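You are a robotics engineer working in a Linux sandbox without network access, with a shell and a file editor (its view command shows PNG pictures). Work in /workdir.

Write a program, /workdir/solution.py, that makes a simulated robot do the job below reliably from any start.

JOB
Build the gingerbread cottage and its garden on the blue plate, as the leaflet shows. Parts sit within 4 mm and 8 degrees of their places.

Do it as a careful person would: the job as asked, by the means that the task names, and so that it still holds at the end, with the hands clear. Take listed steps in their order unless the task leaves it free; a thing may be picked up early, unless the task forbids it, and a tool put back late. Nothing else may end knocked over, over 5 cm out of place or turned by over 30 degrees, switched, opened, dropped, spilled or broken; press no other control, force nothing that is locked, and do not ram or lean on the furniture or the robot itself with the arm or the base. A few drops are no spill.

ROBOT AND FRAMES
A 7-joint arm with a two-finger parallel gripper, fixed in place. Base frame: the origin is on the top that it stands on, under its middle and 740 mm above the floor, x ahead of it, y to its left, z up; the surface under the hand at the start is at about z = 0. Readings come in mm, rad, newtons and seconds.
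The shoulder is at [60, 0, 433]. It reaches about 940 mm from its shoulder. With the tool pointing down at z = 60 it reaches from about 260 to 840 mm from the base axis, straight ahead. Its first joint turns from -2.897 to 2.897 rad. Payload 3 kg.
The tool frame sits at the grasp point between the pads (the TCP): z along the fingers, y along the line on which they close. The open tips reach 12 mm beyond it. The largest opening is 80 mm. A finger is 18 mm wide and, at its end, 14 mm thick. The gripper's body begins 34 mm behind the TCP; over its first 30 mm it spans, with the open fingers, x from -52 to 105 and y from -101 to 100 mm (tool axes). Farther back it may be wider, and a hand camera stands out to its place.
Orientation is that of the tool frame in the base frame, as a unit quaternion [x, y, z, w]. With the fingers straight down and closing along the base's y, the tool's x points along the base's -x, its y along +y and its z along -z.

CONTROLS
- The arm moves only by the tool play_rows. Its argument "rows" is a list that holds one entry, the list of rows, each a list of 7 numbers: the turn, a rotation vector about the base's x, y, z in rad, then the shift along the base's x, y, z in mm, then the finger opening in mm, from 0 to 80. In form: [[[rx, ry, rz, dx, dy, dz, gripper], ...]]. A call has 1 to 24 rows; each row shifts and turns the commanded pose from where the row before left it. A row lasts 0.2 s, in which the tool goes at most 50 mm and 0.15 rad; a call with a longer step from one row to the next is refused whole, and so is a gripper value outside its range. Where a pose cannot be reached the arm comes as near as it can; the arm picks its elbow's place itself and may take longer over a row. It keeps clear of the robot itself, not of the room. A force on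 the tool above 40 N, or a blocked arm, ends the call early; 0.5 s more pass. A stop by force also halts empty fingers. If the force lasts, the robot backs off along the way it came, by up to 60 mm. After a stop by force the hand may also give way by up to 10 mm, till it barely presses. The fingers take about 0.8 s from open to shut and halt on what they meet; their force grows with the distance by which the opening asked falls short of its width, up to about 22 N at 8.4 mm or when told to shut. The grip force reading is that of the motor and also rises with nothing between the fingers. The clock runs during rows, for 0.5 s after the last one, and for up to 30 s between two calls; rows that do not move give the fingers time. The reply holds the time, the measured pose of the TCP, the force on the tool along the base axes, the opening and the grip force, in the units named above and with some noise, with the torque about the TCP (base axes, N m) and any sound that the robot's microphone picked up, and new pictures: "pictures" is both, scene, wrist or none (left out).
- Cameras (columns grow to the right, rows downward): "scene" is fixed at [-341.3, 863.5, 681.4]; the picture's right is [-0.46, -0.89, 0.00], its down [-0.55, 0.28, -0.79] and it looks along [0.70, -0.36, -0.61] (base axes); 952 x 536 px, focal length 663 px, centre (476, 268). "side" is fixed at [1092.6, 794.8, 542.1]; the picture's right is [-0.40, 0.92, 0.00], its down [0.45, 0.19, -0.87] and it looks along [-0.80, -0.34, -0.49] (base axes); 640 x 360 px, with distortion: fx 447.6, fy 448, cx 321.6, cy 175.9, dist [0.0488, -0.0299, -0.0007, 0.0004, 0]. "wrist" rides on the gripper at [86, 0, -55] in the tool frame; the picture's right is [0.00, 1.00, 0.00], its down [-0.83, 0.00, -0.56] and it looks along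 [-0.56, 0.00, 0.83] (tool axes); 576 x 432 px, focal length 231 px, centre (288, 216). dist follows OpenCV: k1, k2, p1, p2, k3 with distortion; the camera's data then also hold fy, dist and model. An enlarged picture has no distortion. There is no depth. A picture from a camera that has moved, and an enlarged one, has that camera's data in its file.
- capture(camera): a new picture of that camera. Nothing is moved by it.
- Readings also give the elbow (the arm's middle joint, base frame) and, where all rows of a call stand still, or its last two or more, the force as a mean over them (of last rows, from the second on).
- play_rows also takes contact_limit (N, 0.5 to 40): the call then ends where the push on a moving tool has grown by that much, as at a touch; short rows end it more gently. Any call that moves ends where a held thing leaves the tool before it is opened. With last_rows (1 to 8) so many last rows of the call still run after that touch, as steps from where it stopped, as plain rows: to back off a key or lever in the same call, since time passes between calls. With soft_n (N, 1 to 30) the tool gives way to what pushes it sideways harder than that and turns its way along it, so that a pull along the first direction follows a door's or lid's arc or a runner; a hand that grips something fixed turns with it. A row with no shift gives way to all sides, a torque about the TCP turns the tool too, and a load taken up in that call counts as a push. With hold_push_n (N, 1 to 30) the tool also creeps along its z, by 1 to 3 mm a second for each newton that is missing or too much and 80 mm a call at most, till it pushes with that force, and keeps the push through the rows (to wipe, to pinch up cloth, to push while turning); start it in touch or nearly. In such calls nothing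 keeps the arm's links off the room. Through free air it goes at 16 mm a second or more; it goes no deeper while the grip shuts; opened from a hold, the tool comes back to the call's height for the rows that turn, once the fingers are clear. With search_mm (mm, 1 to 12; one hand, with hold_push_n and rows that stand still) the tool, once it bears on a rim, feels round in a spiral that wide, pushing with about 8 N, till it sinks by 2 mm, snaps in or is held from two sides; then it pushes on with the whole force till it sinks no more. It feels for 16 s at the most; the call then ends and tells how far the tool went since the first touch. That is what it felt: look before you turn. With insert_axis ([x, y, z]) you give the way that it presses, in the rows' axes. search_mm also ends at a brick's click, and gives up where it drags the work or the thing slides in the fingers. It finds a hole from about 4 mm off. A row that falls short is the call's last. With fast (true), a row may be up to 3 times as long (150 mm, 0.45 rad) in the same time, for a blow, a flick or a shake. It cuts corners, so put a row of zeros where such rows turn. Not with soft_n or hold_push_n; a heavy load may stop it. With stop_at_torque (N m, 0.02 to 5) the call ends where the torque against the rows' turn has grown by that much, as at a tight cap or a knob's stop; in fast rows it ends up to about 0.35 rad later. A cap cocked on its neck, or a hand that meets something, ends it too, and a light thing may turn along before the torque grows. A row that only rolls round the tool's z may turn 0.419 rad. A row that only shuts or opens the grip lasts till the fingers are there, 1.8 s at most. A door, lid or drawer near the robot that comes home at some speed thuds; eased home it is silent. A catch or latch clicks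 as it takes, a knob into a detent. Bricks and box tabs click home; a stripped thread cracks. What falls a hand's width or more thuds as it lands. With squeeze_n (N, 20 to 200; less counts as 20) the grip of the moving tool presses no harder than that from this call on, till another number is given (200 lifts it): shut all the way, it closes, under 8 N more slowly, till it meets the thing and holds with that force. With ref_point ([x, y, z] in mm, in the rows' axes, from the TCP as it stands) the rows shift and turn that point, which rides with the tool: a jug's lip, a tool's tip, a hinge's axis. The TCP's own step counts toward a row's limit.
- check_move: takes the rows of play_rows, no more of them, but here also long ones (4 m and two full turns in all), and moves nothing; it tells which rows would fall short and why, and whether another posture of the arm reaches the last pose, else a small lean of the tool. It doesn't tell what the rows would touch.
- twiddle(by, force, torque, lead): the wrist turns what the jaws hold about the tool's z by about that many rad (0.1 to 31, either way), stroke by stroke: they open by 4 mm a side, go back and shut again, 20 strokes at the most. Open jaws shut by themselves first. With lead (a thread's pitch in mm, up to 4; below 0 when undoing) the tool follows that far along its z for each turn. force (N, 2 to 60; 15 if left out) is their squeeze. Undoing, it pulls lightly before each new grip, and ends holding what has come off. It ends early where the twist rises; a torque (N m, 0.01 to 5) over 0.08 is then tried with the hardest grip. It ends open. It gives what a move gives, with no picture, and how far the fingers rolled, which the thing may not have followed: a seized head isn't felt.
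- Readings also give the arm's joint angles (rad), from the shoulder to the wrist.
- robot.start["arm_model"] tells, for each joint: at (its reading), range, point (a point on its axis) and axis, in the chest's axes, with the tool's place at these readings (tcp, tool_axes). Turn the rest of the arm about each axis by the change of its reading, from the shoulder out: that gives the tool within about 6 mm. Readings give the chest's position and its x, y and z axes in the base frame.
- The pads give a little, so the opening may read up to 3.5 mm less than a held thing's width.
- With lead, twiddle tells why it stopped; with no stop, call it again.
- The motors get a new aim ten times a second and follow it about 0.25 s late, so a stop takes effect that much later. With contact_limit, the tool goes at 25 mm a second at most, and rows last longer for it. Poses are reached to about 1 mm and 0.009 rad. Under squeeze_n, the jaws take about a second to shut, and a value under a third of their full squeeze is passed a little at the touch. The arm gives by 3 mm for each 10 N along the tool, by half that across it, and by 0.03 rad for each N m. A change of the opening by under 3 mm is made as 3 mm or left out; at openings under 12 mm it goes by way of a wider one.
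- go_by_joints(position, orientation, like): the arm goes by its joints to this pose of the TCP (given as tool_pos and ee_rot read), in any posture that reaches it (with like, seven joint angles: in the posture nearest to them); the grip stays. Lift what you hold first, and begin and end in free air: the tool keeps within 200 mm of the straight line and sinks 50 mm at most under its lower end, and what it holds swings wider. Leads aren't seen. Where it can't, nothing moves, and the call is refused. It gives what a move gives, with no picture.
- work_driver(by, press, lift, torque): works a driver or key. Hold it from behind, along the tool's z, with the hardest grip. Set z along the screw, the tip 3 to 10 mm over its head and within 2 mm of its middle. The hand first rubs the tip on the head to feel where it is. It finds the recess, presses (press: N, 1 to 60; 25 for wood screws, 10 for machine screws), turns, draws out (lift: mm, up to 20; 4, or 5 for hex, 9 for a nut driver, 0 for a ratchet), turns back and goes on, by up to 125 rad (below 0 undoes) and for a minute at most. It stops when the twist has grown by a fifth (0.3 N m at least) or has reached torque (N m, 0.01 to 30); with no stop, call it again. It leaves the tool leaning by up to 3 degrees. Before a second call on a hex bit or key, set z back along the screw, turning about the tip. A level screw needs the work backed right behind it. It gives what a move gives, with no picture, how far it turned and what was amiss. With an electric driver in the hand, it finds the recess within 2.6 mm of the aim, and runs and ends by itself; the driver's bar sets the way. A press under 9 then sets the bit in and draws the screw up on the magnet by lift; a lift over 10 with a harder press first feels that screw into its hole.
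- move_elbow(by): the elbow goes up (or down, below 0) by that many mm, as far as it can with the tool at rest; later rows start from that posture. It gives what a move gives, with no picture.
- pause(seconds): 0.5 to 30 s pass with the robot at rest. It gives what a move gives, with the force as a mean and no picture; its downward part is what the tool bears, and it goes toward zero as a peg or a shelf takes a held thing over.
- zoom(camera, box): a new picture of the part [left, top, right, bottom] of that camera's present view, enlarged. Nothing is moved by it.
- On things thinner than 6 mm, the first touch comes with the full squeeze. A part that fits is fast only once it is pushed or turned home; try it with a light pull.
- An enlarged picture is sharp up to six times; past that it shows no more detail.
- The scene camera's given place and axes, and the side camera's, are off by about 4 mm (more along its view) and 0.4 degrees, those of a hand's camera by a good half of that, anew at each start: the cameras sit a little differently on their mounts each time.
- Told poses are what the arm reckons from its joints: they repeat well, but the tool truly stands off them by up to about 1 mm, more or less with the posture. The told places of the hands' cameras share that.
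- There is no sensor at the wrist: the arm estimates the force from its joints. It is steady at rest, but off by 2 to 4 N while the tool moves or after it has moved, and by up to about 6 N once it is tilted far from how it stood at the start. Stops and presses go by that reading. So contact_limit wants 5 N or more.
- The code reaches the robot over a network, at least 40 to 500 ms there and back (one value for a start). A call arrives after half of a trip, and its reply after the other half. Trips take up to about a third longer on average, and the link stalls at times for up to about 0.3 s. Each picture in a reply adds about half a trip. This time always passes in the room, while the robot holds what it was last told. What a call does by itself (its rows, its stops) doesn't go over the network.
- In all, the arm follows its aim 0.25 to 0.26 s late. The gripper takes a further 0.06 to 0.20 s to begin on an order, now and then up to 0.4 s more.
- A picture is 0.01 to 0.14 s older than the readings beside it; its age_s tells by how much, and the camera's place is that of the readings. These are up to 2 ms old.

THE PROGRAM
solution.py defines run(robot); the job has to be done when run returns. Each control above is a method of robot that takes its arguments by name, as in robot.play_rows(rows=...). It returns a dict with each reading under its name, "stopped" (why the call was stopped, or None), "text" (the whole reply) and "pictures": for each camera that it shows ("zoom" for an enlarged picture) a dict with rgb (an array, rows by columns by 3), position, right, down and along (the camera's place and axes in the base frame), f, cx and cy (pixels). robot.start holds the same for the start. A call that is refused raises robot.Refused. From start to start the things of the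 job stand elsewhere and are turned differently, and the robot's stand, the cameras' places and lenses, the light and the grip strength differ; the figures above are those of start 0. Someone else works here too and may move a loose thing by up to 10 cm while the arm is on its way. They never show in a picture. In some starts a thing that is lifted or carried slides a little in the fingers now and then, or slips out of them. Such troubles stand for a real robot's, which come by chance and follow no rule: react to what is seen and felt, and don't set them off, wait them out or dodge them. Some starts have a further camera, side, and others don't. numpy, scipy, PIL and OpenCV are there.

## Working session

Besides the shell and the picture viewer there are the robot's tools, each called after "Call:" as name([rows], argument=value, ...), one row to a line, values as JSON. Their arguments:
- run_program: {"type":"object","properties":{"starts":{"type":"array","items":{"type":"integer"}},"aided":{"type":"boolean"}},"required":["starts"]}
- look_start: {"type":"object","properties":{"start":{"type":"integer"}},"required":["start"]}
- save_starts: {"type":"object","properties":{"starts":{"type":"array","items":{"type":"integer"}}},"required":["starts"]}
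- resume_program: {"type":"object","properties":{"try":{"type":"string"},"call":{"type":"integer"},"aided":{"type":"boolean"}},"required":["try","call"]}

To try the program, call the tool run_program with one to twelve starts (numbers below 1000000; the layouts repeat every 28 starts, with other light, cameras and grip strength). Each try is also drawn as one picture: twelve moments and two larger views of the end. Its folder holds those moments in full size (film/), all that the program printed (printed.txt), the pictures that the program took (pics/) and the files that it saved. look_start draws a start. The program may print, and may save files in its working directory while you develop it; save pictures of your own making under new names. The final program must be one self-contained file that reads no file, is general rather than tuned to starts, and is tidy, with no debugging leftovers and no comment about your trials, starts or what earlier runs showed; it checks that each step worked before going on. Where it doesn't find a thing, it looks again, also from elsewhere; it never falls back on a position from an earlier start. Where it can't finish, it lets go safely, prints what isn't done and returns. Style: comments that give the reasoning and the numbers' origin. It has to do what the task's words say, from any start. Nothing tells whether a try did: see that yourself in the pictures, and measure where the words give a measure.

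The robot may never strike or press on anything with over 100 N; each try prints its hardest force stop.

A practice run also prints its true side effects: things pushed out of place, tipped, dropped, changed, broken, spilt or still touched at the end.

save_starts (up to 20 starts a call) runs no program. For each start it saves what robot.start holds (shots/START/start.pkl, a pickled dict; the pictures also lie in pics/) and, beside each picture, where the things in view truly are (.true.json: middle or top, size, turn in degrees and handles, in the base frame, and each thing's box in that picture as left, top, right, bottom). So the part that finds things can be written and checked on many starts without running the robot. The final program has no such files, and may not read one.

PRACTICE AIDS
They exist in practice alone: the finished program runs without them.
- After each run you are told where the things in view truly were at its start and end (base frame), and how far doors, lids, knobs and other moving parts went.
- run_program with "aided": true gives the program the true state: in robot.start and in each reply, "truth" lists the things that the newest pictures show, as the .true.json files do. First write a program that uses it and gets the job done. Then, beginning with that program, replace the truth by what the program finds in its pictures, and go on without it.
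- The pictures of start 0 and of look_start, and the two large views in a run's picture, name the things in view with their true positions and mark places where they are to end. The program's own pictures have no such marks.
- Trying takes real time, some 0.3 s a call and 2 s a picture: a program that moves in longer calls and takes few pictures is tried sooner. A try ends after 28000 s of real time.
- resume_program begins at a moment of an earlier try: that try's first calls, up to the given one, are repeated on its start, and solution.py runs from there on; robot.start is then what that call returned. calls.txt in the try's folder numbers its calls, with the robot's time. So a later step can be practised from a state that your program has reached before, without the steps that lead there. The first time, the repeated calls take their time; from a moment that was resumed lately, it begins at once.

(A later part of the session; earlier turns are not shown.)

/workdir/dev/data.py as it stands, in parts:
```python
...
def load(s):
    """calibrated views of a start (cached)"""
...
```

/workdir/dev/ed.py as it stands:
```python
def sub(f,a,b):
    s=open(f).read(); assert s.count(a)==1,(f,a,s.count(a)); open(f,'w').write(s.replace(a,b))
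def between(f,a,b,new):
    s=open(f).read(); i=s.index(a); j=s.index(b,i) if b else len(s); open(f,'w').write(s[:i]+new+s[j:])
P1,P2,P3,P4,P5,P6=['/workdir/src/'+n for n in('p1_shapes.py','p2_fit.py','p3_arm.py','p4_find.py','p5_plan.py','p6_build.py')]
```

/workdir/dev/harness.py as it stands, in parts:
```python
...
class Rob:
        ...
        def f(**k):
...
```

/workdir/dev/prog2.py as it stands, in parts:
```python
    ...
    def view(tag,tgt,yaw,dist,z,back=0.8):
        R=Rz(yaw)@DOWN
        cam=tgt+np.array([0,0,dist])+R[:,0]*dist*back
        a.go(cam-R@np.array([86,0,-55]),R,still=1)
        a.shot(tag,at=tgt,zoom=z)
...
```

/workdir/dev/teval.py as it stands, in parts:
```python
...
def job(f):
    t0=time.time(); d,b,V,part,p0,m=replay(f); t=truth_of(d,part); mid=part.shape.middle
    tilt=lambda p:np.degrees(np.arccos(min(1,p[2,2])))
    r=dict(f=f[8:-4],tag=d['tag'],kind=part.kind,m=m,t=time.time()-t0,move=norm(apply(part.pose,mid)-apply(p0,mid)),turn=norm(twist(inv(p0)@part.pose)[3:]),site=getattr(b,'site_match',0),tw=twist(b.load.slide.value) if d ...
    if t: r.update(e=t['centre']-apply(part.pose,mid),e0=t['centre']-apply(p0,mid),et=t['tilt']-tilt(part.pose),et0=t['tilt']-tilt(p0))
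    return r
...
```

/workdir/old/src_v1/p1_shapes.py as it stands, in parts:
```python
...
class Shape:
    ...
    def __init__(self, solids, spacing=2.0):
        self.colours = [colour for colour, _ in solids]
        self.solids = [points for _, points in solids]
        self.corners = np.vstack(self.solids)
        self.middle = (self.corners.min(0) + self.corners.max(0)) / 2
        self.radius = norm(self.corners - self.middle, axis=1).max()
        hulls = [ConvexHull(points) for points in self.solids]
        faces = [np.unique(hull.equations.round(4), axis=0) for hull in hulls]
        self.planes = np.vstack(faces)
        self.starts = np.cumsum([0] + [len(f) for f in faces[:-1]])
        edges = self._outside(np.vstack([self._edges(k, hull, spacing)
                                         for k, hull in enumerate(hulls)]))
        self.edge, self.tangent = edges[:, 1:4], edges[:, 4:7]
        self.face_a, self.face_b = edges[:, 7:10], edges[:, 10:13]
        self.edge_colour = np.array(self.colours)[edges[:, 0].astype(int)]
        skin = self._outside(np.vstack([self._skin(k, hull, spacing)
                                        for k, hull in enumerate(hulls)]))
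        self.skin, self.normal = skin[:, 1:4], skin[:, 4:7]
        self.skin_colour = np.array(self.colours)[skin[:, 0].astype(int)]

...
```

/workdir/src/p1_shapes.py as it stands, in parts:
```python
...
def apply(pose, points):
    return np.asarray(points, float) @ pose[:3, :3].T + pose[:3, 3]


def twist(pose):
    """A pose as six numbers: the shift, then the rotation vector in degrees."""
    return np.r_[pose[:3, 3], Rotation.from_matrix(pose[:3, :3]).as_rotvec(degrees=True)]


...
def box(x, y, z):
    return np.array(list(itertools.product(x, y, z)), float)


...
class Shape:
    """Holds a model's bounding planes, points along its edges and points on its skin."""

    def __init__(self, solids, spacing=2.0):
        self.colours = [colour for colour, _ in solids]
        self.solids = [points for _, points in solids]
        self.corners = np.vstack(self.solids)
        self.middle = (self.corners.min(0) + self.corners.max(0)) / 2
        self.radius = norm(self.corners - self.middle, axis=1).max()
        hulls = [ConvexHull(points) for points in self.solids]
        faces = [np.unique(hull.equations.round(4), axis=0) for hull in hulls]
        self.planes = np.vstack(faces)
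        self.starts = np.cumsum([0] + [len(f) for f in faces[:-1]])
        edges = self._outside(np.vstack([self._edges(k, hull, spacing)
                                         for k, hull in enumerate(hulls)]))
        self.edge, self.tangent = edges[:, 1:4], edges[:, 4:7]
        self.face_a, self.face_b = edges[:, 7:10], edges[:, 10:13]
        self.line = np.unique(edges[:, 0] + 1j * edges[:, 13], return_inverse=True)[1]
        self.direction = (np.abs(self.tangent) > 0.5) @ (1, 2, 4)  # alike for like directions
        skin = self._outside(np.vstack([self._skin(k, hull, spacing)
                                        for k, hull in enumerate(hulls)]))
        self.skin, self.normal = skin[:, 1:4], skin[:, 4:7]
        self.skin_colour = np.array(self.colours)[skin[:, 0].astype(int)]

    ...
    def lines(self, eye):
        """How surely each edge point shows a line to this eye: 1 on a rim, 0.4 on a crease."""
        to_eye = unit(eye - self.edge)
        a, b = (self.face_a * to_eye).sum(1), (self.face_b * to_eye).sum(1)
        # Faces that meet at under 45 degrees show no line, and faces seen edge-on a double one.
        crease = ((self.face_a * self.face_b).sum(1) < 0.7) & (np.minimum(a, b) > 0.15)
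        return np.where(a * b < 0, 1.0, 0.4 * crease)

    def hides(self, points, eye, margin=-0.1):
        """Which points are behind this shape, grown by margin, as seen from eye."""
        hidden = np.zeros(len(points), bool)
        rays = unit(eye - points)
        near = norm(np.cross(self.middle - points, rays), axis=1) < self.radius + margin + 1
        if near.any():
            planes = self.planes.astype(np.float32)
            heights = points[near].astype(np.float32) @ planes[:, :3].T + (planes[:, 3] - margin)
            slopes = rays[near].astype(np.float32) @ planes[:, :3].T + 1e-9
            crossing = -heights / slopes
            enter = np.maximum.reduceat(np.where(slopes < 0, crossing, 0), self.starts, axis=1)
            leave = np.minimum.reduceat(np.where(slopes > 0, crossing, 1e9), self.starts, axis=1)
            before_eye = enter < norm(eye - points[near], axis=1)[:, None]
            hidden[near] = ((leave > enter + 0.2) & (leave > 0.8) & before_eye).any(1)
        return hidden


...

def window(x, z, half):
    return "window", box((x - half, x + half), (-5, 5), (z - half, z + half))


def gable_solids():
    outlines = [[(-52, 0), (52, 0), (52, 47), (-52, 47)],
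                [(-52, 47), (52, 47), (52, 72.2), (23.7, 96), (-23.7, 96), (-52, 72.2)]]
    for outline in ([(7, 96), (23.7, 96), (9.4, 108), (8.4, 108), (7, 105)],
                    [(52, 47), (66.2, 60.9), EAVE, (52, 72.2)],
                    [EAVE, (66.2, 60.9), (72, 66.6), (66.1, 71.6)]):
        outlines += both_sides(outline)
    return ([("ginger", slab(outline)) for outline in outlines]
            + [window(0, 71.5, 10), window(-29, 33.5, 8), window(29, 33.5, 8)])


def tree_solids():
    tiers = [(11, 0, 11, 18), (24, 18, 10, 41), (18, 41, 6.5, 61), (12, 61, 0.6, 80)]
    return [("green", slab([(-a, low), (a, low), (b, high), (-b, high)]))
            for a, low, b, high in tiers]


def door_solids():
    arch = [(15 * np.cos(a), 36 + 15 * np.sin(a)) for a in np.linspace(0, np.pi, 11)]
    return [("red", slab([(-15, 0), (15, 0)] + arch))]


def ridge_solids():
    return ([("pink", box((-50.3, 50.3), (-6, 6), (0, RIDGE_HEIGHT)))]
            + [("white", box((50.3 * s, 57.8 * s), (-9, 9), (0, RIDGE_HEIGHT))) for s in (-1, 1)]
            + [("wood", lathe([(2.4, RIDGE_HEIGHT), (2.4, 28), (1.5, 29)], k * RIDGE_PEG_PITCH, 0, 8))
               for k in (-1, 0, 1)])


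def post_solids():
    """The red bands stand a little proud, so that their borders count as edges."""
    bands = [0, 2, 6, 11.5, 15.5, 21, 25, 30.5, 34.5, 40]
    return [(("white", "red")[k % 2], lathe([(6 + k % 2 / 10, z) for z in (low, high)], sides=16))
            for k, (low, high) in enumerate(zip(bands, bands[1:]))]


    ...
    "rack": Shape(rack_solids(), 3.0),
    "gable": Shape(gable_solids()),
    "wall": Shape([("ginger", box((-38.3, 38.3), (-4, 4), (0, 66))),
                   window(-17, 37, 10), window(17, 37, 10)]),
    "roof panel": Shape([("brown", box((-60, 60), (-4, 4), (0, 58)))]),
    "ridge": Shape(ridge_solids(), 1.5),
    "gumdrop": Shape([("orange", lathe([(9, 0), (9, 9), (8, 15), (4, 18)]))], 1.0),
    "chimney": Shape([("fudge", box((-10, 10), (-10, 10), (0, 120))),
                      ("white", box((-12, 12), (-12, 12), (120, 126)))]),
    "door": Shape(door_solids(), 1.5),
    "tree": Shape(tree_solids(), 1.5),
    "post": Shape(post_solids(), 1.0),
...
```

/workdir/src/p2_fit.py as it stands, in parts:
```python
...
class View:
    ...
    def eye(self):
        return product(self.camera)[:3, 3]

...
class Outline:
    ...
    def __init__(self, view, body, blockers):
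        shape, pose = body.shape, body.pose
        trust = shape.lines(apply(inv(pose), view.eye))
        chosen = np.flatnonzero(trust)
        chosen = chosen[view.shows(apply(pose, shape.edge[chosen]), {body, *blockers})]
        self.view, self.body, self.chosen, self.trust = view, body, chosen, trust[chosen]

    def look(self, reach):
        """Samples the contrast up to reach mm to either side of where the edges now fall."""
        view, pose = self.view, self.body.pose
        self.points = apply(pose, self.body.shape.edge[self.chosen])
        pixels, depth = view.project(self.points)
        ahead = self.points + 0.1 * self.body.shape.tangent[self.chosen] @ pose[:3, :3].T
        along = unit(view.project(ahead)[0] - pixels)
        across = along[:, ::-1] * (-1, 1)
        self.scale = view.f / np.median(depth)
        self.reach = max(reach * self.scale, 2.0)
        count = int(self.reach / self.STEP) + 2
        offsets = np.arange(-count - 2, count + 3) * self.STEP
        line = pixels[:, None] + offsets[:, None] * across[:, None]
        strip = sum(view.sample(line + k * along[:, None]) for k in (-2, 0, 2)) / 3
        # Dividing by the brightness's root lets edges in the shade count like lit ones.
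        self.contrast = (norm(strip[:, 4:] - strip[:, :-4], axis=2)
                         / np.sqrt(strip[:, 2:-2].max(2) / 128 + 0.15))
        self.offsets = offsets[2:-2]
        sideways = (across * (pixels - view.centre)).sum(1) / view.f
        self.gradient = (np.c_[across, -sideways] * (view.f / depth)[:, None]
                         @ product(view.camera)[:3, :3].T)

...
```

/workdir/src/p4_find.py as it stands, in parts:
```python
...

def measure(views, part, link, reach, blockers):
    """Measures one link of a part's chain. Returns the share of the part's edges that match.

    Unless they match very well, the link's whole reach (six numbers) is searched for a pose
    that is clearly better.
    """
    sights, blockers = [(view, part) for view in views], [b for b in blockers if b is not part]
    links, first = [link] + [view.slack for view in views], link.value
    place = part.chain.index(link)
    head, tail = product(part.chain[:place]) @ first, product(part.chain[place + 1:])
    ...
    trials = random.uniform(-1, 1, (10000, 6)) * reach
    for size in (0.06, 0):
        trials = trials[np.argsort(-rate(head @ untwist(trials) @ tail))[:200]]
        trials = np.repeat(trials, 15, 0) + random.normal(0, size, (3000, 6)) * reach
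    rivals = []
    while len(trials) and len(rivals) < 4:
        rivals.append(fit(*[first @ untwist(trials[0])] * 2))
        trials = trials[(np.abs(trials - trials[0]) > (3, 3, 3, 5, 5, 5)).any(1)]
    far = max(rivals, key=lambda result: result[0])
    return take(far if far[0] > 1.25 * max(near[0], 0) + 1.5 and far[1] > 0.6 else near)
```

```bash
cd /workdir/dev && python3 - <<'EOF'
from ed import *
sub(P1,"def __init__(self, solids, spacing=2.0):","def __init__(self, solids, spacing=2.0, bevel=0.0):")
sub(P1,"""        self.line = np.unique(""","""        self.edge_colour = np.array(self.colours)[edges[:, 0].astype(int)]
        self.bevel = (bevel * ((self.face_a * self.face_b).sum(1) < 0.3)
                      * (self.edge_colour != "window"))
        self.line = np.unique(""")
sub(P1,"""    def hides(self, points, eye, margin=-0.1):
        \"\"\"Which points are behind""","""    def bevelled(self, eye):
        \"\"\"The edge points, moved to where the bevels make the edges appear to this eye.\"\"\"
        a, b = (((face * (eye - self.edge)).sum(1) ** 2)[:, None]
                for face in (self.face_a, self.face_b))
        return self.edge - self.bevel[:, None] * (a * self.face_a + b * self.face_b) / (a + b + 1e-9)

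    def hides(self, points, eye, margin=-0.1):
        \"\"\"Which points are behind""")
sub(P1,'''def window(x, z, half):
    return "window", box((x - half, x + half), (-5, 5), (z - half, z + half))''','''def window(x, z, half_width, half_height):
    return "window", box((x - half_width, x + half_width), (-4.7, 4.7),
                         (z - half_height, z + half_height))''')
sub(P1,"[window(0, 71.5, 10), window(-29, 33.5, 8), window(29, 33.5, 8)]","[window(0, 72.1, 9.6, 9.1), window(-29, 34, 7.6, 7.1), window(29, 34, 7.6, 7.1)]")
sub(P1,'''Shape(gable_solids())''','''Shape(gable_solids(), bevel=0.8)''')
sub(P1,'''(-4, 4), (0, 66))),
                   window(-17, 37, 10), window(17, 37, 10)]),''','''(-3.85, 3.85), (0, 66.2))),
                   window(-17, 38.2, 9.8, 9), window(17, 38.2, 9.8, 9)], bevel=1.0),''')
sub(P1,'''box((-60, 60), (-4, 4), (0, 58)))]),''','''box((-60.2, 60.2), (-3.9, 3.9), (0, 58)))], bevel=1.1),''')
sub(P1,"Shape(ridge_solids(), 1.5)","Shape(ridge_solids(), 1.5, bevel=0.6)")
sub(P1,"(50.3 * s, 57.8 * s)","(49 * s, 58 * s)")
sub(P1,"box((-50.3, 50.3), (-6, 6)","box((-49, 49), (-6, 6)")
sub(P1,"(4, 18)]","(4, 18.5)]")
sub(P1,'''(0, 120))),
                      ("white", box((-12, 12), (-12, 12), (120, 126)))]),''','''(0, 119))),
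                      ("white", box((-11.8, 11.8), (-11.8, 11.8), (119, 126)))], bevel=1.0),''')
sub(P1,"Shape(door_solids(), 1.5)","Shape(door_solids(), 1.5, bevel=0.7)")
sub(P1,"Shape(tree_solids(), 1.5)","Shape(tree_solids(), 1.5, bevel=0.5)")
sub(P1,"[0, 2, 6, 11.5, 15.5, 21, 25, 30.5, 34.5, 40]","[0, 2.8, 6.7, 12.2, 16.1, 21.7, 25.6, 31.1, 35, 39.7]")
sub(P2,'''        trust = shape.lines(apply(inv(pose), view.eye))
''','''        eye = apply(inv(pose), view.eye)
        trust = shape.lines(eye)
''')
sub(P2,"self.chosen, self.trust = view, body, chosen, trust[chosen]\n","self.chosen, self.trust = view, body, chosen, trust[chosen]\n        self.local = shape.bevelled(eye)[chosen]\n")
sub(P2,"apply(pose, self.body.shape.edge[self.chosen])","apply(pose, self.local)")
sub(P4,"    far = max(rivals, key=lambda result: result[0])\n","    far = max(rivals, key=lambda result: result[0]); DBG[:]=[near[:2],far[:2],twist(inv(near[2][0][1])@far[2][0][1])]\n")
sub(P4,"def measure(","DBG=[]\ndef measure(")
sub('teval.py',"    t0=time.time(); d,b","    t0=time.time(); DBG[:]=[]; d,b")
sub('teval.py',"r=dict(f=f[8:-4],","r=dict(dbg=list(DBG),f=f[8:-4],")
EOF
cat > jumps.py <<'EOF'
import pickle,numpy as np,sys
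from numpy.linalg import norm
np.set_printoptions(suppress=True,linewidth=200,precision=0)
R=pickle.load(open('eval.pkl','rb'))
for r in R:
    if r['dbg'] and norm(r['dbg'][2])>4 and (r['dbg'][1][0]>r['dbg'][0][0]+.5 or 'e0' in r and norm(r['e0'])>4):
        (a,b),(c,d),t=r['dbg']; print(r['f'][4:].replace('start','s').replace('/m',':'),r['kind'][:4],'near %.1f %.2f far %.1f %.2f'%(a,b,c,d),t[[0,2,4]],'e0 %.0f/%.0f e %.0f/%.0f'%(norm(r['e0']),r['et0'],norm(r['e']),r['et']) if 'e' in r else '')
EOF
export OMP_NUM_THREADS=1; python3 teval.py held '031_*' wall,gable,roofpanel,chimney,door,tree | cut -c1-200; python3 jumps.py
```

```text
held  gable   n 15 match 0.92/0.83 move 1.2/2.1 turn 0.4/0.9 mean [ 0.9 -0.9 -0.1] | slid n9 err 1.2/5.9 tilt 0.4/4.7
held  wall    n 65 match 0.88/0.50 move 1.2/14.4 turn 0.6/4.1 mean [ 0.3 -0.3 -0.2] | slid n21 err 12.9/21.9 tilt 1.7/8.3
held  roof pa n  9 match 0.77/0.61 move 1.5/13.9 turn 0.5/2.9 mean [-1.8  1.1 -0.6] | slid n6 err 1.6/4.0 tilt 0.2/0.7
held  chimney n  5 match 0.84/0.80 move 1.9/2.4 turn 0.5/0.5 mean [0.6 0.  0.2] | slid n4 err 1.1/2.6 tilt 0.6/0.8
held  door    n  8 match 0.89/0.84 move 0.2/1.0 turn 0.5/0.7 mean [ 0.2 -0.1 -0.3] | slid n4 err 2.7/11.0 tilt 0.4/4.0
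held  tree    n  9 match 0.95/0.64 move 0.7/1.4 turn 0.7/1.7 mean [ 0.2 -0.1 -0.4] | slid n15 err 1.3/3.8 tilt 0.6/5.0
t 0.5 bad: [('s1:0146', 9), ('s1:0233', 14), ('s1:0237', 11), ('s1:0258', 9), ('s1:0299', 11), ('s1:0303', 11), ('s1:0307', 8), ('s1:0311', 9), ('s1:0315', 10), ('s1:0319', 10), ('s1:0330', 16), ('s1:
s1:0146 wall near -0.4 0.40 far 5.1 0.70 [ -4.   1. -14.] e0 3/5 e 6/-4
s1:0233 wall near 3.1 0.51 far 7.5 0.65 [-13.  10.   1.] e0 2/-2 e 17/-0
s1:0237 wall near 4.7 0.58 far 7.5 0.67 [-10.  10.   3.] e0 2/-1 e 13/3
s1:0258 wall near 1.5 0.54 far 5.4 0.61 [-8.  8.  3.] e0 1/-1 e 11/3
s1:0262 wall near 2.0 0.50 far 5.6 0.56 [-9.  7.  0.] e0 2/-2 e 1/-0
s1:0266 wall near -0.2 0.51 far 2.5 0.50 [-8.  6. -5.] e0 1/-1 e 1/-0
s1:0299 wall near 1.1 0.51 far 9.5 0.66 [-7.  7. -1.] e0 6/-0 e 16/-1
s1:0303 wall near 1.4 0.51 far 8.2 0.64 [-7.  8. -3.] e0 6/-0 e 17/2
s1:0307 wall near 3.0 0.52 far 7.7 0.61 [-5.  7.  3.] e0 6/0 e 13/-1
s1:0311 wall near 0.3 0.40 far 7.0 0.61 [-5.  9.  4.] e0 6/0 e 13/-2
s1:0315 wall near 0.6 0.48 far 7.3 0.65 [-6.  9.  3.] e0 5/-0 e 14/-3
s1:0319 wall near 2.4 0.57 far 7.1 0.70 [-8.  9.  4.] e0 6/1 e 15/-2
s1:0330 wall near 0.6 0.53 far 6.9 0.61 [-11.  10.  -6.] e0 6/-1 e 22/-8
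s1:0334 wall near 1.8 0.54 far 7.7 0.65 [-10.  10.   1.] e0 6/-1 e 20/-1
s1:0338 wall near -0.4 0.52 far 4.7 0.62 [-10.   9.   2.] e0 6/-1 e 19/1
s1:0342 wall near 6.2 0.68 far 6.1 0.61 [-8.  9.  4.] e0 6/-1 e 4/-1
s1:0346 wall near 3.7 0.58 far 3.2 0.57 [-6.  9. -0.] e0 6/-1 e 3/-1
s1:0350 wall near 2.5 0.58 far 6.0 0.76 [-7.  6.  6.] e0 6/-3 e 12/2
s1:0361 wall near 0.4 0.52 far 9.5 0.70 [-9.  8.  5.] e0 6/-3 e 15/2
s1:0365 wall near -0.5 0.47 far 7.6 0.67 [-9.  8.  5.] e0 6/-4 e 15/2
s1:0369 wall near 3.1 0.51 far 1.7 0.48 [-11.   7.  -5.] e0 6/-3 e 5/-0
s1:0373 wall near 4.4 0.59 far 4.4 0.59 [-7.  9.  5.] e0 7/-4 e 5/-3
s1:0386 wall near 1.1 0.50 far 9.1 0.60 [-7.  3.  7.] e0 8/-8 e 12/1
s1:0390 wall near 0.9 0.45 far 5.9 0.56 [-8.  4.  8.] e0 8/-8 e 8/-7
s1:0396 wall near 2.3 0.48 far 8.1 0.62 [-6.  3. 10.] e0 9/-11 e 12/-0
s25:0067 gabl near 1.2 0.45 far 19.3 0.94 [-0. 15. -0.] e0 15/-0 e 1/-0
s25:0071 gabl near 0.0 0.42 far 17.8 0.90 [-0. 14. -0.] e0 16/-0 e 2/-0
s25:0076 gabl near 5.3 0.55 far 16.4 0.90 [ 1. 13.  1.] e0 15/-0 e 1/-0
s25:0098 gabl near 0.6 0.47 far 15.0 0.83 [ 7. 26.  5.] e0 28/5 e 1/-0
s25:0102 gabl near -0.6 0.40 far 12.3 0.73 [ 2. 21. 12.] e0 28/-2 e 6/-5
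s25:0107 gabl near -1.2 0.36 far 14.2 0.86 [ 7. 24.  5.] e0 28/-4 e 1/0
s25:0219 roof near 12.3 0.83 far 12.8 0.82 [-2. -4.  2.] e0 5/0 e 4/0
s25:0445 door near -2.7 0.08 far 0.0 nan [ 5. 23.  0.] e0 4/-0 e 4/-0
s25:0450 door near 2.2 0.59 far 0.8 0.40 [ -5. -24.  20.] e0 9/4 e 11/4
s25:0557 tree near 11.9 0.74 far 19.8 0.94 [ 3. -3. -2.] e0 4/-0 e 1/-1
s3:0066 gabl near 2.8 0.48 far 19.7 0.95 [ 1. 19.  1.] e0 21/-0 e 1/-1
s3:0070 gabl near -0.9 0.42 far 21.0 0.94 [ 0. 19.  1.] e0 21/-1 e 1/-1
s3:0075 gabl near -0.7 0.40 far 15.1 0.89 [ 1. 19.  1.] e0 21/-1 e 1/-0
s3:0166 wall near 12.8 0.84 far 15.8 0.83 [-2.  3.  2.] e0 1/-0 e 1/-0
s3:1167 chim near 9.2 0.72 far 10.6 0.76 [-2.  4.  4.] e0 3/0 e 3/1
s6:0245 roof near 5.8 0.59 far 9.4 0.68 [-11.   7.  -2.] e0 1/1 e 15/1
s6:0249 roof near 4.2 0.58 far 6.9 0.67 [-11.   8.  -2.] e0 1/0 e 15/-1
s6:0253 roof near 5.8 0.61 far 8.3 0.66 [-11.   9.  -3.] e0 1/0 e 1/0
s6:0719 tree near 4.3 0.52 far 19.7 0.93 [  5.  -2. -20.] e0 4/21 e 2/1
s6:0723 tree near 3.4 0.55 far 16.6 0.89 [  5.  -1. -20.] e0 4/-20 e 1/-0
s6:0727 tree near 3.2 0.58 far 16.1 0.91 [  5.  -2. -20.] e0 4/-19 e 2/0
s6:0735 tree near 4.6 0.53 far 18.4 0.86 [  5.  -1. -20.] e0 4/-21 e 1/-1
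s6:0739 tree near 3.3 0.54 far 14.7 0.89 [  5.  -1. -20.] e0 4/-21 e 1/-1
s6:0743 tree near 2.4 0.52 far 14.7 0.85 [  5.  -2. -20.] e0 4/-21 e 1/-1
s6:0751 tree near 6.7 0.58 far 17.9 0.92 [  5.  -2. -20.] e0 4/-21 e 1/-1
s6:0755 tree near 2.3 0.47 far 17.5 0.91 [  5.  -2. -20.] e0 4/-21 e 1/-0
s6:0759 tree near 3.7 0.57 far 15.3 0.90 [  5.  -2. -19.] e0 4/-21 e 0/-1
```

```bash
cd /workdir; wc -l src/*.py; ls; ls dev; cat mk.py
```

```text
  309 src/p1_shapes.py
  245 src/p2_fit.py
  202 src/p3_arm.py
  371 src/p4_find.py
  203 src/p5_plan.py
  431 src/p6_build.py
 1761 total
dev
mk.py
old
pics
runs
shots
solution.py
src
start0
a.jpg
a.png
b.jpg
b.png
c.png
cal.py
cal0.pkl
cal1.pkl
cal3.pkl
cal6.pkl
cal8.pkl
calib0.pkl
calib1.pkl
calib10.pkl
calib12.pkl
calib20.pkl
calib22.pkl
calib25.pkl
calib26.pkl
calib3.pkl
calib6.pkl
calib8.pkl
calib9.pkl
cands.pkl
cands.py
col.py
col2.py
d.png
data.py
e.png
ed.py
eval.pkl
exp_frag.py
exp_grip.py
exp_ridge.py
exp_slip.py
explib.py
f2.py
f3.py
f4.py
f5.py
f6.py
f7.py
fitplate.py
harness.py
held_old.py
jumps.py
l7.pkl
layout.py
lg.sh
logs.py
mfit.py
mfit2.py
mont.py
o1
o2
ov.py
ov0.jpg
ov1.jpg
plan.txt
plate18.pkl
plate18b.pkl
prog1.py
prog2.py
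prog3.py
prog4.py
rack.py
rack2.py
rec.py
rel.py
sc14.pkl
score.py
show.py
show2.py
t.py
tcal.py
teval.py
tfind.py
theld_old.py
tleaf.py
tools.py
tplan.py
tplate.py
import sys,glob,base64,pickle
# mk.py [last] [state file or -] [drops dict]
last=int(sys.argv[1]) if len(sys.argv)>1 else 20
st=open(sys.argv[2],'rb').read() if len(sys.argv)>2 and sys.argv[2]!='-' else b''
s=''.join(open(f).read() for f in sorted(glob.glob('/workdir/src/p[1-9]*.py')))+open('/workdir/dev/harness.py').read()
open('/workdir/solution.py','w').write(s+'LAST=%d\nSTATE=%r\nDROPS=%s\n'%(last,base64.b64encode(st).decode(),sys.argv[3] if len(sys.argv)>3 else '{}'))
if st: print('call',pickle.loads(st)['calls'])
```

```bash
cd /workdir; cat src/p1*.py
```

```text
"""Build the gingerbread cottage and its garden on the blue plate.

The kit's parts are known as solid models. They are found by colour, measured by fitting the
models' edges to pictures, and carried in the leaflet's order. Each part is measured again
before the grasp, in the fingers, and in its place. Units are mm, degrees, N and s.
"""
import functools
import itertools
from typing import NamedTuple

import cv2
import numpy as np
from numpy.linalg import inv, norm
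from scipy.ndimage import maximum_filter1d
from scipy.spatial import ConvexHull, KDTree
from scipy.spatial.transform import Rotation


# ---------------------------------------------------------------------------------------------
# Poses are 4 x 4 matrices.

def frame(rotation=np.eye(3), place=(0, 0, 0)):
    """One pose, or an array of them for an array of rotations."""
    pose = np.tile(np.eye(4), (*rotation.shape[:-2], 1, 1))
    pose[..., :3, :3], pose[..., :3, 3] = rotation, place
    return pose


def shift(x, y, z):
    return frame(place=(x, y, z))


def turn(axis, degrees):
    return frame(Rotation.from_euler(axis, degrees, degrees=True).as_matrix())


def apply(pose, points):
    return np.asarray(points, float) @ pose[:3, :3].T + pose[:3, 3]


def twist(pose):
    """A pose as six numbers: the shift, then the rotation vector in degrees."""
    return np.r_[pose[:3, 3], Rotation.from_matrix(pose[:3, :3]).as_rotvec(degrees=True)]


def untwist(six):
    return frame(Rotation.from_rotvec(six[..., 3:], degrees=True).as_matrix(), six[..., :3])


def at_height(pose, z):
    return shift(0, 0, z - pose[2, 3]) @ pose


def heading(vector):
    return np.degrees(np.arctan2(vector[1], vector[0]))


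def wrap(degrees):
    return (degrees + 180) % 360 - 180


def unit(vectors):
    return vectors / np.maximum(norm(vectors, axis=-1, keepdims=True), 1e-9)


# ---------------------------------------------------------------------------------------------
# Shapes are unions of convex solids, each given by its colour and its corner points.

def box(x, y, z):
    return np.array(list(itertools.product(x, y, z)), float)


def slab(outline, y=(-4, 4)):
    """A prism over an outline in x and z. All the biscuits are 8 thick."""
    return np.array([(x, side, z) for x, z in outline for side in y], float)


def lathe(profile, x=0, y=0, sides=20):
    """A round solid about an upright axis, from (radius, height) pairs."""
    angles = np.arange(sides) * 2 * np.pi / sides
    return np.array([(x + r * np.cos(a), y + r * np.sin(a), z)
                     for r, z in profile for a in angles])


def both_sides(outline):
    return [outline, [(-x, z) for x, z in outline]]


class Shape:
    """Holds a model's bounding planes, points along its edges and points on its skin."""

    def __init__(self, solids, spacing=2.0, bevel=0.0):
        self.colours = [colour for colour, _ in solids]
        self.solids = [points for _, points in solids]
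        self.corners = np.vstack(self.solids)
        self.middle = (self.corners.min(0) + self.corners.max(0)) / 2
        self.radius = norm(self.corners - self.middle, axis=1).max()
        hulls = [ConvexHull(points) for points in self.solids]
        faces = [np.unique(hull.equations.round(4), axis=0) for hull in hulls]
        self.planes = np.vstack(faces)
        self.starts = np.cumsum([0] + [len(f) for f in faces[:-1]])
        edges = self._outside(np.vstack([self._edges(k, hull, spacing)
                                         for k, hull in enumerate(hulls)]))
        self.edge, self.tangent = edges[:, 1:4], edges[:, 4:7]
        self.face_a, self.face_b = edges[:, 7:10], edges[:, 10:13]
        self.edge_colour = np.array(self.colours)[edges[:, 0].astype(int)]
        self.bevel = (bevel * ((self.face_a * self.face_b).sum(1) < 0.3)
                      * (self.edge_colour != "window"))
        self.line = np.unique(edges[:, 0] + 1j * edges[:, 13], return_inverse=True)[1]
        self.direction = (np.abs(self.tangent) > 0.5) @ (1, 2, 4)  # alike for like directions
        skin = self._outside(np.vstack([self._skin(k, hull, spacing)
                                        for k, hull in enumerate(hulls)]))
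        self.skin, self.normal = skin[:, 1:4], skin[:, 4:7]
        self.skin_colour = np.array(self.colours)[skin[:, 0].astype(int)]

    @staticmethod
    def _edges(index, hull, spacing):
        rows = []
        normals = hull.equations[:, :3]
        for i, corner in itertools.product(range(len(normals)), range(3)):
            j = hull.neighbors[i, corner]
            if j > i and normals[i] @ normals[j] < 0.9999:
                a, b = hull.points[np.delete(hull.simplices[i], corner)]
                count = max(1, int(norm(b - a) / spacing))
                rows += [[index, *(a + (b - a) * (k + 0.5) / count), *unit(b - a),
                          *normals[i], *normals[j], len(rows)] for k in range(count)]
        return np.array(rows)

    @staticmethod
    def _skin(index, hull, spacing):
        random = np.random.default_rng(index)
        triangles = hull.points[hull.simplices]
        sides = triangles[:, 1:] - triangles[:, :1]
        area = norm(np.cross(sides[:, 0], sides[:, 1]), axis=1) / 2
        count = int(area.sum() / (2 * spacing ** 2)) + 1
        chosen = random.choice(len(area), count, p=area / area.sum())
        points = (random.dirichlet((1, 1, 1), count)[:, :, None] * triangles[chosen]).sum(1)
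        return np.c_[np.full(count, index), points, hull.equations[chosen, :3]]

    def _outside(self, rows):
        """Drops the points that lie on a seam or inside another solid of this shape."""
        depth = self.distances(rows[:, 1:4])
        depth[np.arange(len(rows)), rows[:, 0].astype(int)] = 1
        return rows[depth.min(1) > 0.05]

    def distances(self, points):
        """From each point to each solid: negative inside, and never too large outside."""
        heights = points @ self.planes[:, :3].T + self.planes[:, 3]
        return np.maximum.reduceat(heights, self.starts, axis=1)

    def lines(self, eye):
        """How surely each edge point shows a line to this eye: 1 on a rim, 0.4 on a crease."""
        to_eye = unit(eye - self.edge)
        a, b = (self.face_a * to_eye).sum(1), (self.face_b * to_eye).sum(1)
        # Faces that meet at under 45 degrees show no line, and faces seen edge-on a double one.
        crease = ((self.face_a * self.face_b).sum(1) < 0.7) & (np.minimum(a, b) > 0.15)
        return np.where(a * b < 0, 1.0, 0.4 * crease)

    def bevelled(self, eye):
        """The edge points, moved to where the bevels make the edges appear to this eye."""
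        a, b = (((face * (eye - self.edge)).sum(1) ** 2)[:, None]
                for face in (self.face_a, self.face_b))
        return self.edge - self.bevel[:, None] * (a * self.face_a + b * self.face_b) / (a + b + 1e-9)

    def hides(self, points, eye, margin=-0.1):
        """Which points are behind this shape, grown by margin, as seen from eye."""
        hidden = np.zeros(len(points), bool)
        rays = unit(eye - points)
        near = norm(np.cross(self.middle - points, rays), axis=1) < self.radius + margin + 1
        if near.any():
            planes = self.planes.astype(np.float32)
            heights = points[near].astype(np.float32) @ planes[:, :3].T + (planes[:, 3] - margin)
            slopes = rays[near].astype(np.float32) @ planes[:, :3].T + 1e-9
            crossing = -heights / slopes
            enter = np.maximum.reduceat(np.where(slopes < 0, crossing, 0), self.starts, axis=1)
            leave = np.minimum.reduceat(np.where(slopes > 0, crossing, 1e9), self.starts, axis=1)
            before_eye = enter < norm(eye - points[near], axis=1)[:, None]
            hidden[near] = ((leave > enter + 0.2) & (leave > 0.8) & before_eye).any(1)
        return hidden


# ---------------------------------------------------------------------------------------------
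# The kit, as measured in enlarged pictures. A part's origin is the middle of its foot. The
# plate's origin is the middle of its top, with x to the right and y to the back in the leaflet.

PLATE_HALF, PLATE_THICKNESS, RACK_THICKNESS = (133.8, 112.1), 8, 5
GABLE_Y = (59, -27)                   # back and front slot
WALL_X, HOUSE_Y = 44, 16
DOOR_AT, CHIMNEY_AT, PEG_AT = (0, -41), (30, 92), (98, -40)
TREES_AT = ((100, 50), (-100, 40))
POSTS_AT = ((-75, -93), (-30, -93), (30, -93), (75, -93))
EAVE = (60.5, 65)                     # x and z of the corner between a gable's slope and its stop
ROOF_LEAN = 50                        # of a laid roof panel, from upright
NOTCH_Z, RIDGE_HEIGHT, RIDGE_PEG_PITCH, STEM_HEIGHT = 96, 20, 36, 22
TALLEST = 134                         # the gumdrops on the ridge


def rails(x, y, across, half_gap, half_length):
    """Two rails, 12 high, with a lead-in on the sides that face each other."""
    profile = [(half_gap + out, z) for out, z in [(0, 0), (4.8, 0), (4.8, 12), (2, 12), (0, 9)]]
    axes = [0, 1, 2] if across == "x" else [1, 0, 2]
    return [slab(outline, (-half_length, half_length))[:, axes] + (x, y, 0)
            for outline in both_sides(profile)]


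def plate_solids():
    icing = [lathe([(11.2, 0), (11.2, 12)], *at) for at in POSTS_AT]
    for y in GABLE_Y:
        icing += rails(0, y, "y", 4.8, 31.8) + rails(0, y, "x", 52.8, 9.5)
    for x in (-WALL_X, WALL_X):
        icing += rails(x, HOUSE_Y, "x", 4.8, 28)
    for at, half_x, half_y in [(DOOR_AT, 15.8, 4.8), (CHIMNEY_AT, 10.8, 10.8),
                               (TREES_AT[0], 11.8, 4.8), (TREES_AT[1], 11.8, 4.8)]:
        icing += rails(*at, "y", half_y, half_x) + rails(*at, "x", half_x, half_y + 4.8)
    return ([("blue", box(*np.outer(PLATE_HALF, (-1, 1)), (-PLATE_THICKNESS, 0))),
             ("wood", lathe([(3, 0), (3, 30.5), (2, 32)], *PEG_AT, 12))]
            + [("orange", lathe([(8.1, 0), (8.1, 0.3)], 0, y)) for y in (-63, -82, -101)]
            + [("white", solid) for solid in icing])


def rack_solids():
    return ([("wood", box((-62, 62), (-90, 90), (0, RACK_THICKNESS)))]
            + [("wood", rail + (0, 0, RACK_THICKNESS))
               for y in (-75, -25, 25, 75) for rail in rails(0, y, "y", 4.8, 50)])


def window(x, z, half_width, half_height):
    return "window", box((x - half_width, x + half_width), (-4.7, 4.7),
                         (z - half_height, z + half_height))


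def gable_solids():
    outlines = [[(-52, 0), (52, 0), (52, 47), (-52, 47)],
                [(-52, 47), (52, 47), (52, 72.2), (23.7, 96), (-23.7, 96), (-52, 72.2)]]
    for outline in ([(7, 96), (23.7, 96), (9.4, 108), (8.4, 108), (7, 105)],
                    [(52, 47), (66.2, 60.9), EAVE, (52, 72.2)],
                    [EAVE, (66.2, 60.9), (72, 66.6), (66.1, 71.6)]):
        outlines += both_sides(outline)
    return ([("ginger", slab(outline)) for outline in outlines]
            + [window(0, 72.1, 9.6, 9.1), window(-29, 34, 7.6, 7.1), window(29, 34, 7.6, 7.1)])


def tree_solids():
    tiers = [(11, 0, 11, 18), (24, 18, 10, 41), (18, 41, 6.5, 61), (12, 61, 0.6, 80)]
    return [("green", slab([(-a, low), (a, low), (b, high), (-b, high)]))
            for a, low, b, high in tiers]


def door_solids():
    arch = [(15 * np.cos(a), 36 + 15 * np.sin(a)) for a in np.linspace(0, np.pi, 11)]
    return [("red", slab([(-15, 0), (15, 0)] + arch))]


def ridge_solids():
    return ([("pink", box((-49, 49), (-6, 6), (0, RIDGE_HEIGHT)))]
            + [("white", box((49 * s, 58 * s), (-9, 9), (0, RIDGE_HEIGHT))) for s in (-1, 1)]
            + [("wood", lathe([(2.4, RIDGE_HEIGHT), (2.4, 28), (1.5, 29)], k * RIDGE_PEG_PITCH, 0, 8))
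               for k in (-1, 0, 1)])


def post_solids():
    """The red bands stand a little proud, so that their borders count as edges."""
    bands = [0, 2.8, 6.7, 12.2, 16.1, 21.7, 25.6, 31.1, 35, 39.7]
    return [(("white", "red")[k % 2], lathe([(6 + k % 2 / 10, z) for z in (low, high)], sides=16))
            for k, (low, high) in enumerate(zip(bands, bands[1:]))]


PLATE = Shape(plate_solids(), 3.0)
SHAPES = {
    "plate": PLATE,
    "rack": Shape(rack_solids(), 3.0),
    "gable": Shape(gable_solids(), bevel=0.8),
    "wall": Shape([("ginger", box((-38.3, 38.3), (-3.85, 3.85), (0, 66.2))),
                   window(-17, 38.2, 9.8, 9), window(17, 38.2, 9.8, 9)], bevel=1.0),
    "roof panel": Shape([("brown", box((-60.2, 60.2), (-3.9, 3.9), (0, 58)))], bevel=1.1),
    "ridge": Shape(ridge_solids(), 1.5, bevel=0.6),
    "gumdrop": Shape([("orange", lathe([(9, 0), (9, 9), (8, 15), (4, 18.5)]))], 1.0),
    "chimney": Shape([("fudge", box((-10, 10), (-10, 10), (0, 119))),
                      ("white", box((-11.8, 11.8), (-11.8, 11.8), (119, 126)))], bevel=1.0),
    "door": Shape(door_solids(), 1.5, bevel=0.7),
    "tree": Shape(tree_solids(), 1.5, bevel=0.5),
    "post": Shape(post_solids(), 1.0),
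    "stem": Shape([("cream", lathe([(10, 0), (10, STEM_HEIGHT)]))], 1.0),
    "cap": Shape([("red", lathe([(18, 0), (18, 10), (14.5, 17), (6.5, 21)], sides=24))], 1.5),
}

# The hand in the tool frame, measured in side views. A finger is given with its pad's face
# at y = 0. The pads have a V-groove along z and one along x, which cross 3 beyond the TCP.
PAD_OUTLINE = [(-9, -6), (9, -6), (9, 8), (5, 12), (-5, 12), (-9, 8)]
FINGER = Shape([("black", slab(PAD_OUTLINE, (0, 9.5))), ("white", slab(PAD_OUTLINE, (9.5, 14.3))),
                ("white", np.vstack([box((-9, 9), (8, 15.5), [-6]), box((-9, 9), (17, 26), [-22])])),
                ("white", box((-10.5, 10.5), (12, 26), (-37, -22)))], 1.0)
HAND = Shape([("white", box((-20, 20), (-102, 102), (-115, -35))),            # body
              ("black", box((-53, -30), (-17, 17), (-82, -37))),              # box behind it
              ("black", slab([(79, -66), (97, -43), (108, -62), (91, -86)], (-14, 14))),  # camera
              ("black", slab([(28, -85), (28, -101), (86, -80), (80, -66)], (-6, 6))),    # its arm
              ("white", lathe([(48, -260), (48, -100)], sides=12))], 5.0)     # wrist
# The upper arm or the forearm, from its first joint, with room for its bends.
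LIMB_RADIUS = 75
LIMB = Shape([("white", lathe([(45, -60), (LIMB_RADIUS, -30), (LIMB_RADIUS, 390), (45, 440)],
                              sides=8))], 30.0)
WRIST = Shape([("white", lathe([(45, -105), (90, -55), (90, 55), (45, 105)], sides=8))], 30.0)
# The room that is left to the leaflet on its easel behind the mat, in the plate's frame.
LEAFLET = Shape([("white", apply(shift(-190, 220, -16) @ turn("z", 101),
                                 slab([(-5, 0), (180, 0), (180, 290), (120, 290)], (-215, 215))))],
                8.0)
# The slab that the robot is bolted to and the pole on it, in the base frame.
STAND = Shape([("black", box((-205, 150), (-135, 215), (70, 100))),
               ("black", lathe([(25, 100), (25, 400)], -160, 165, 8))], 8.0)
```

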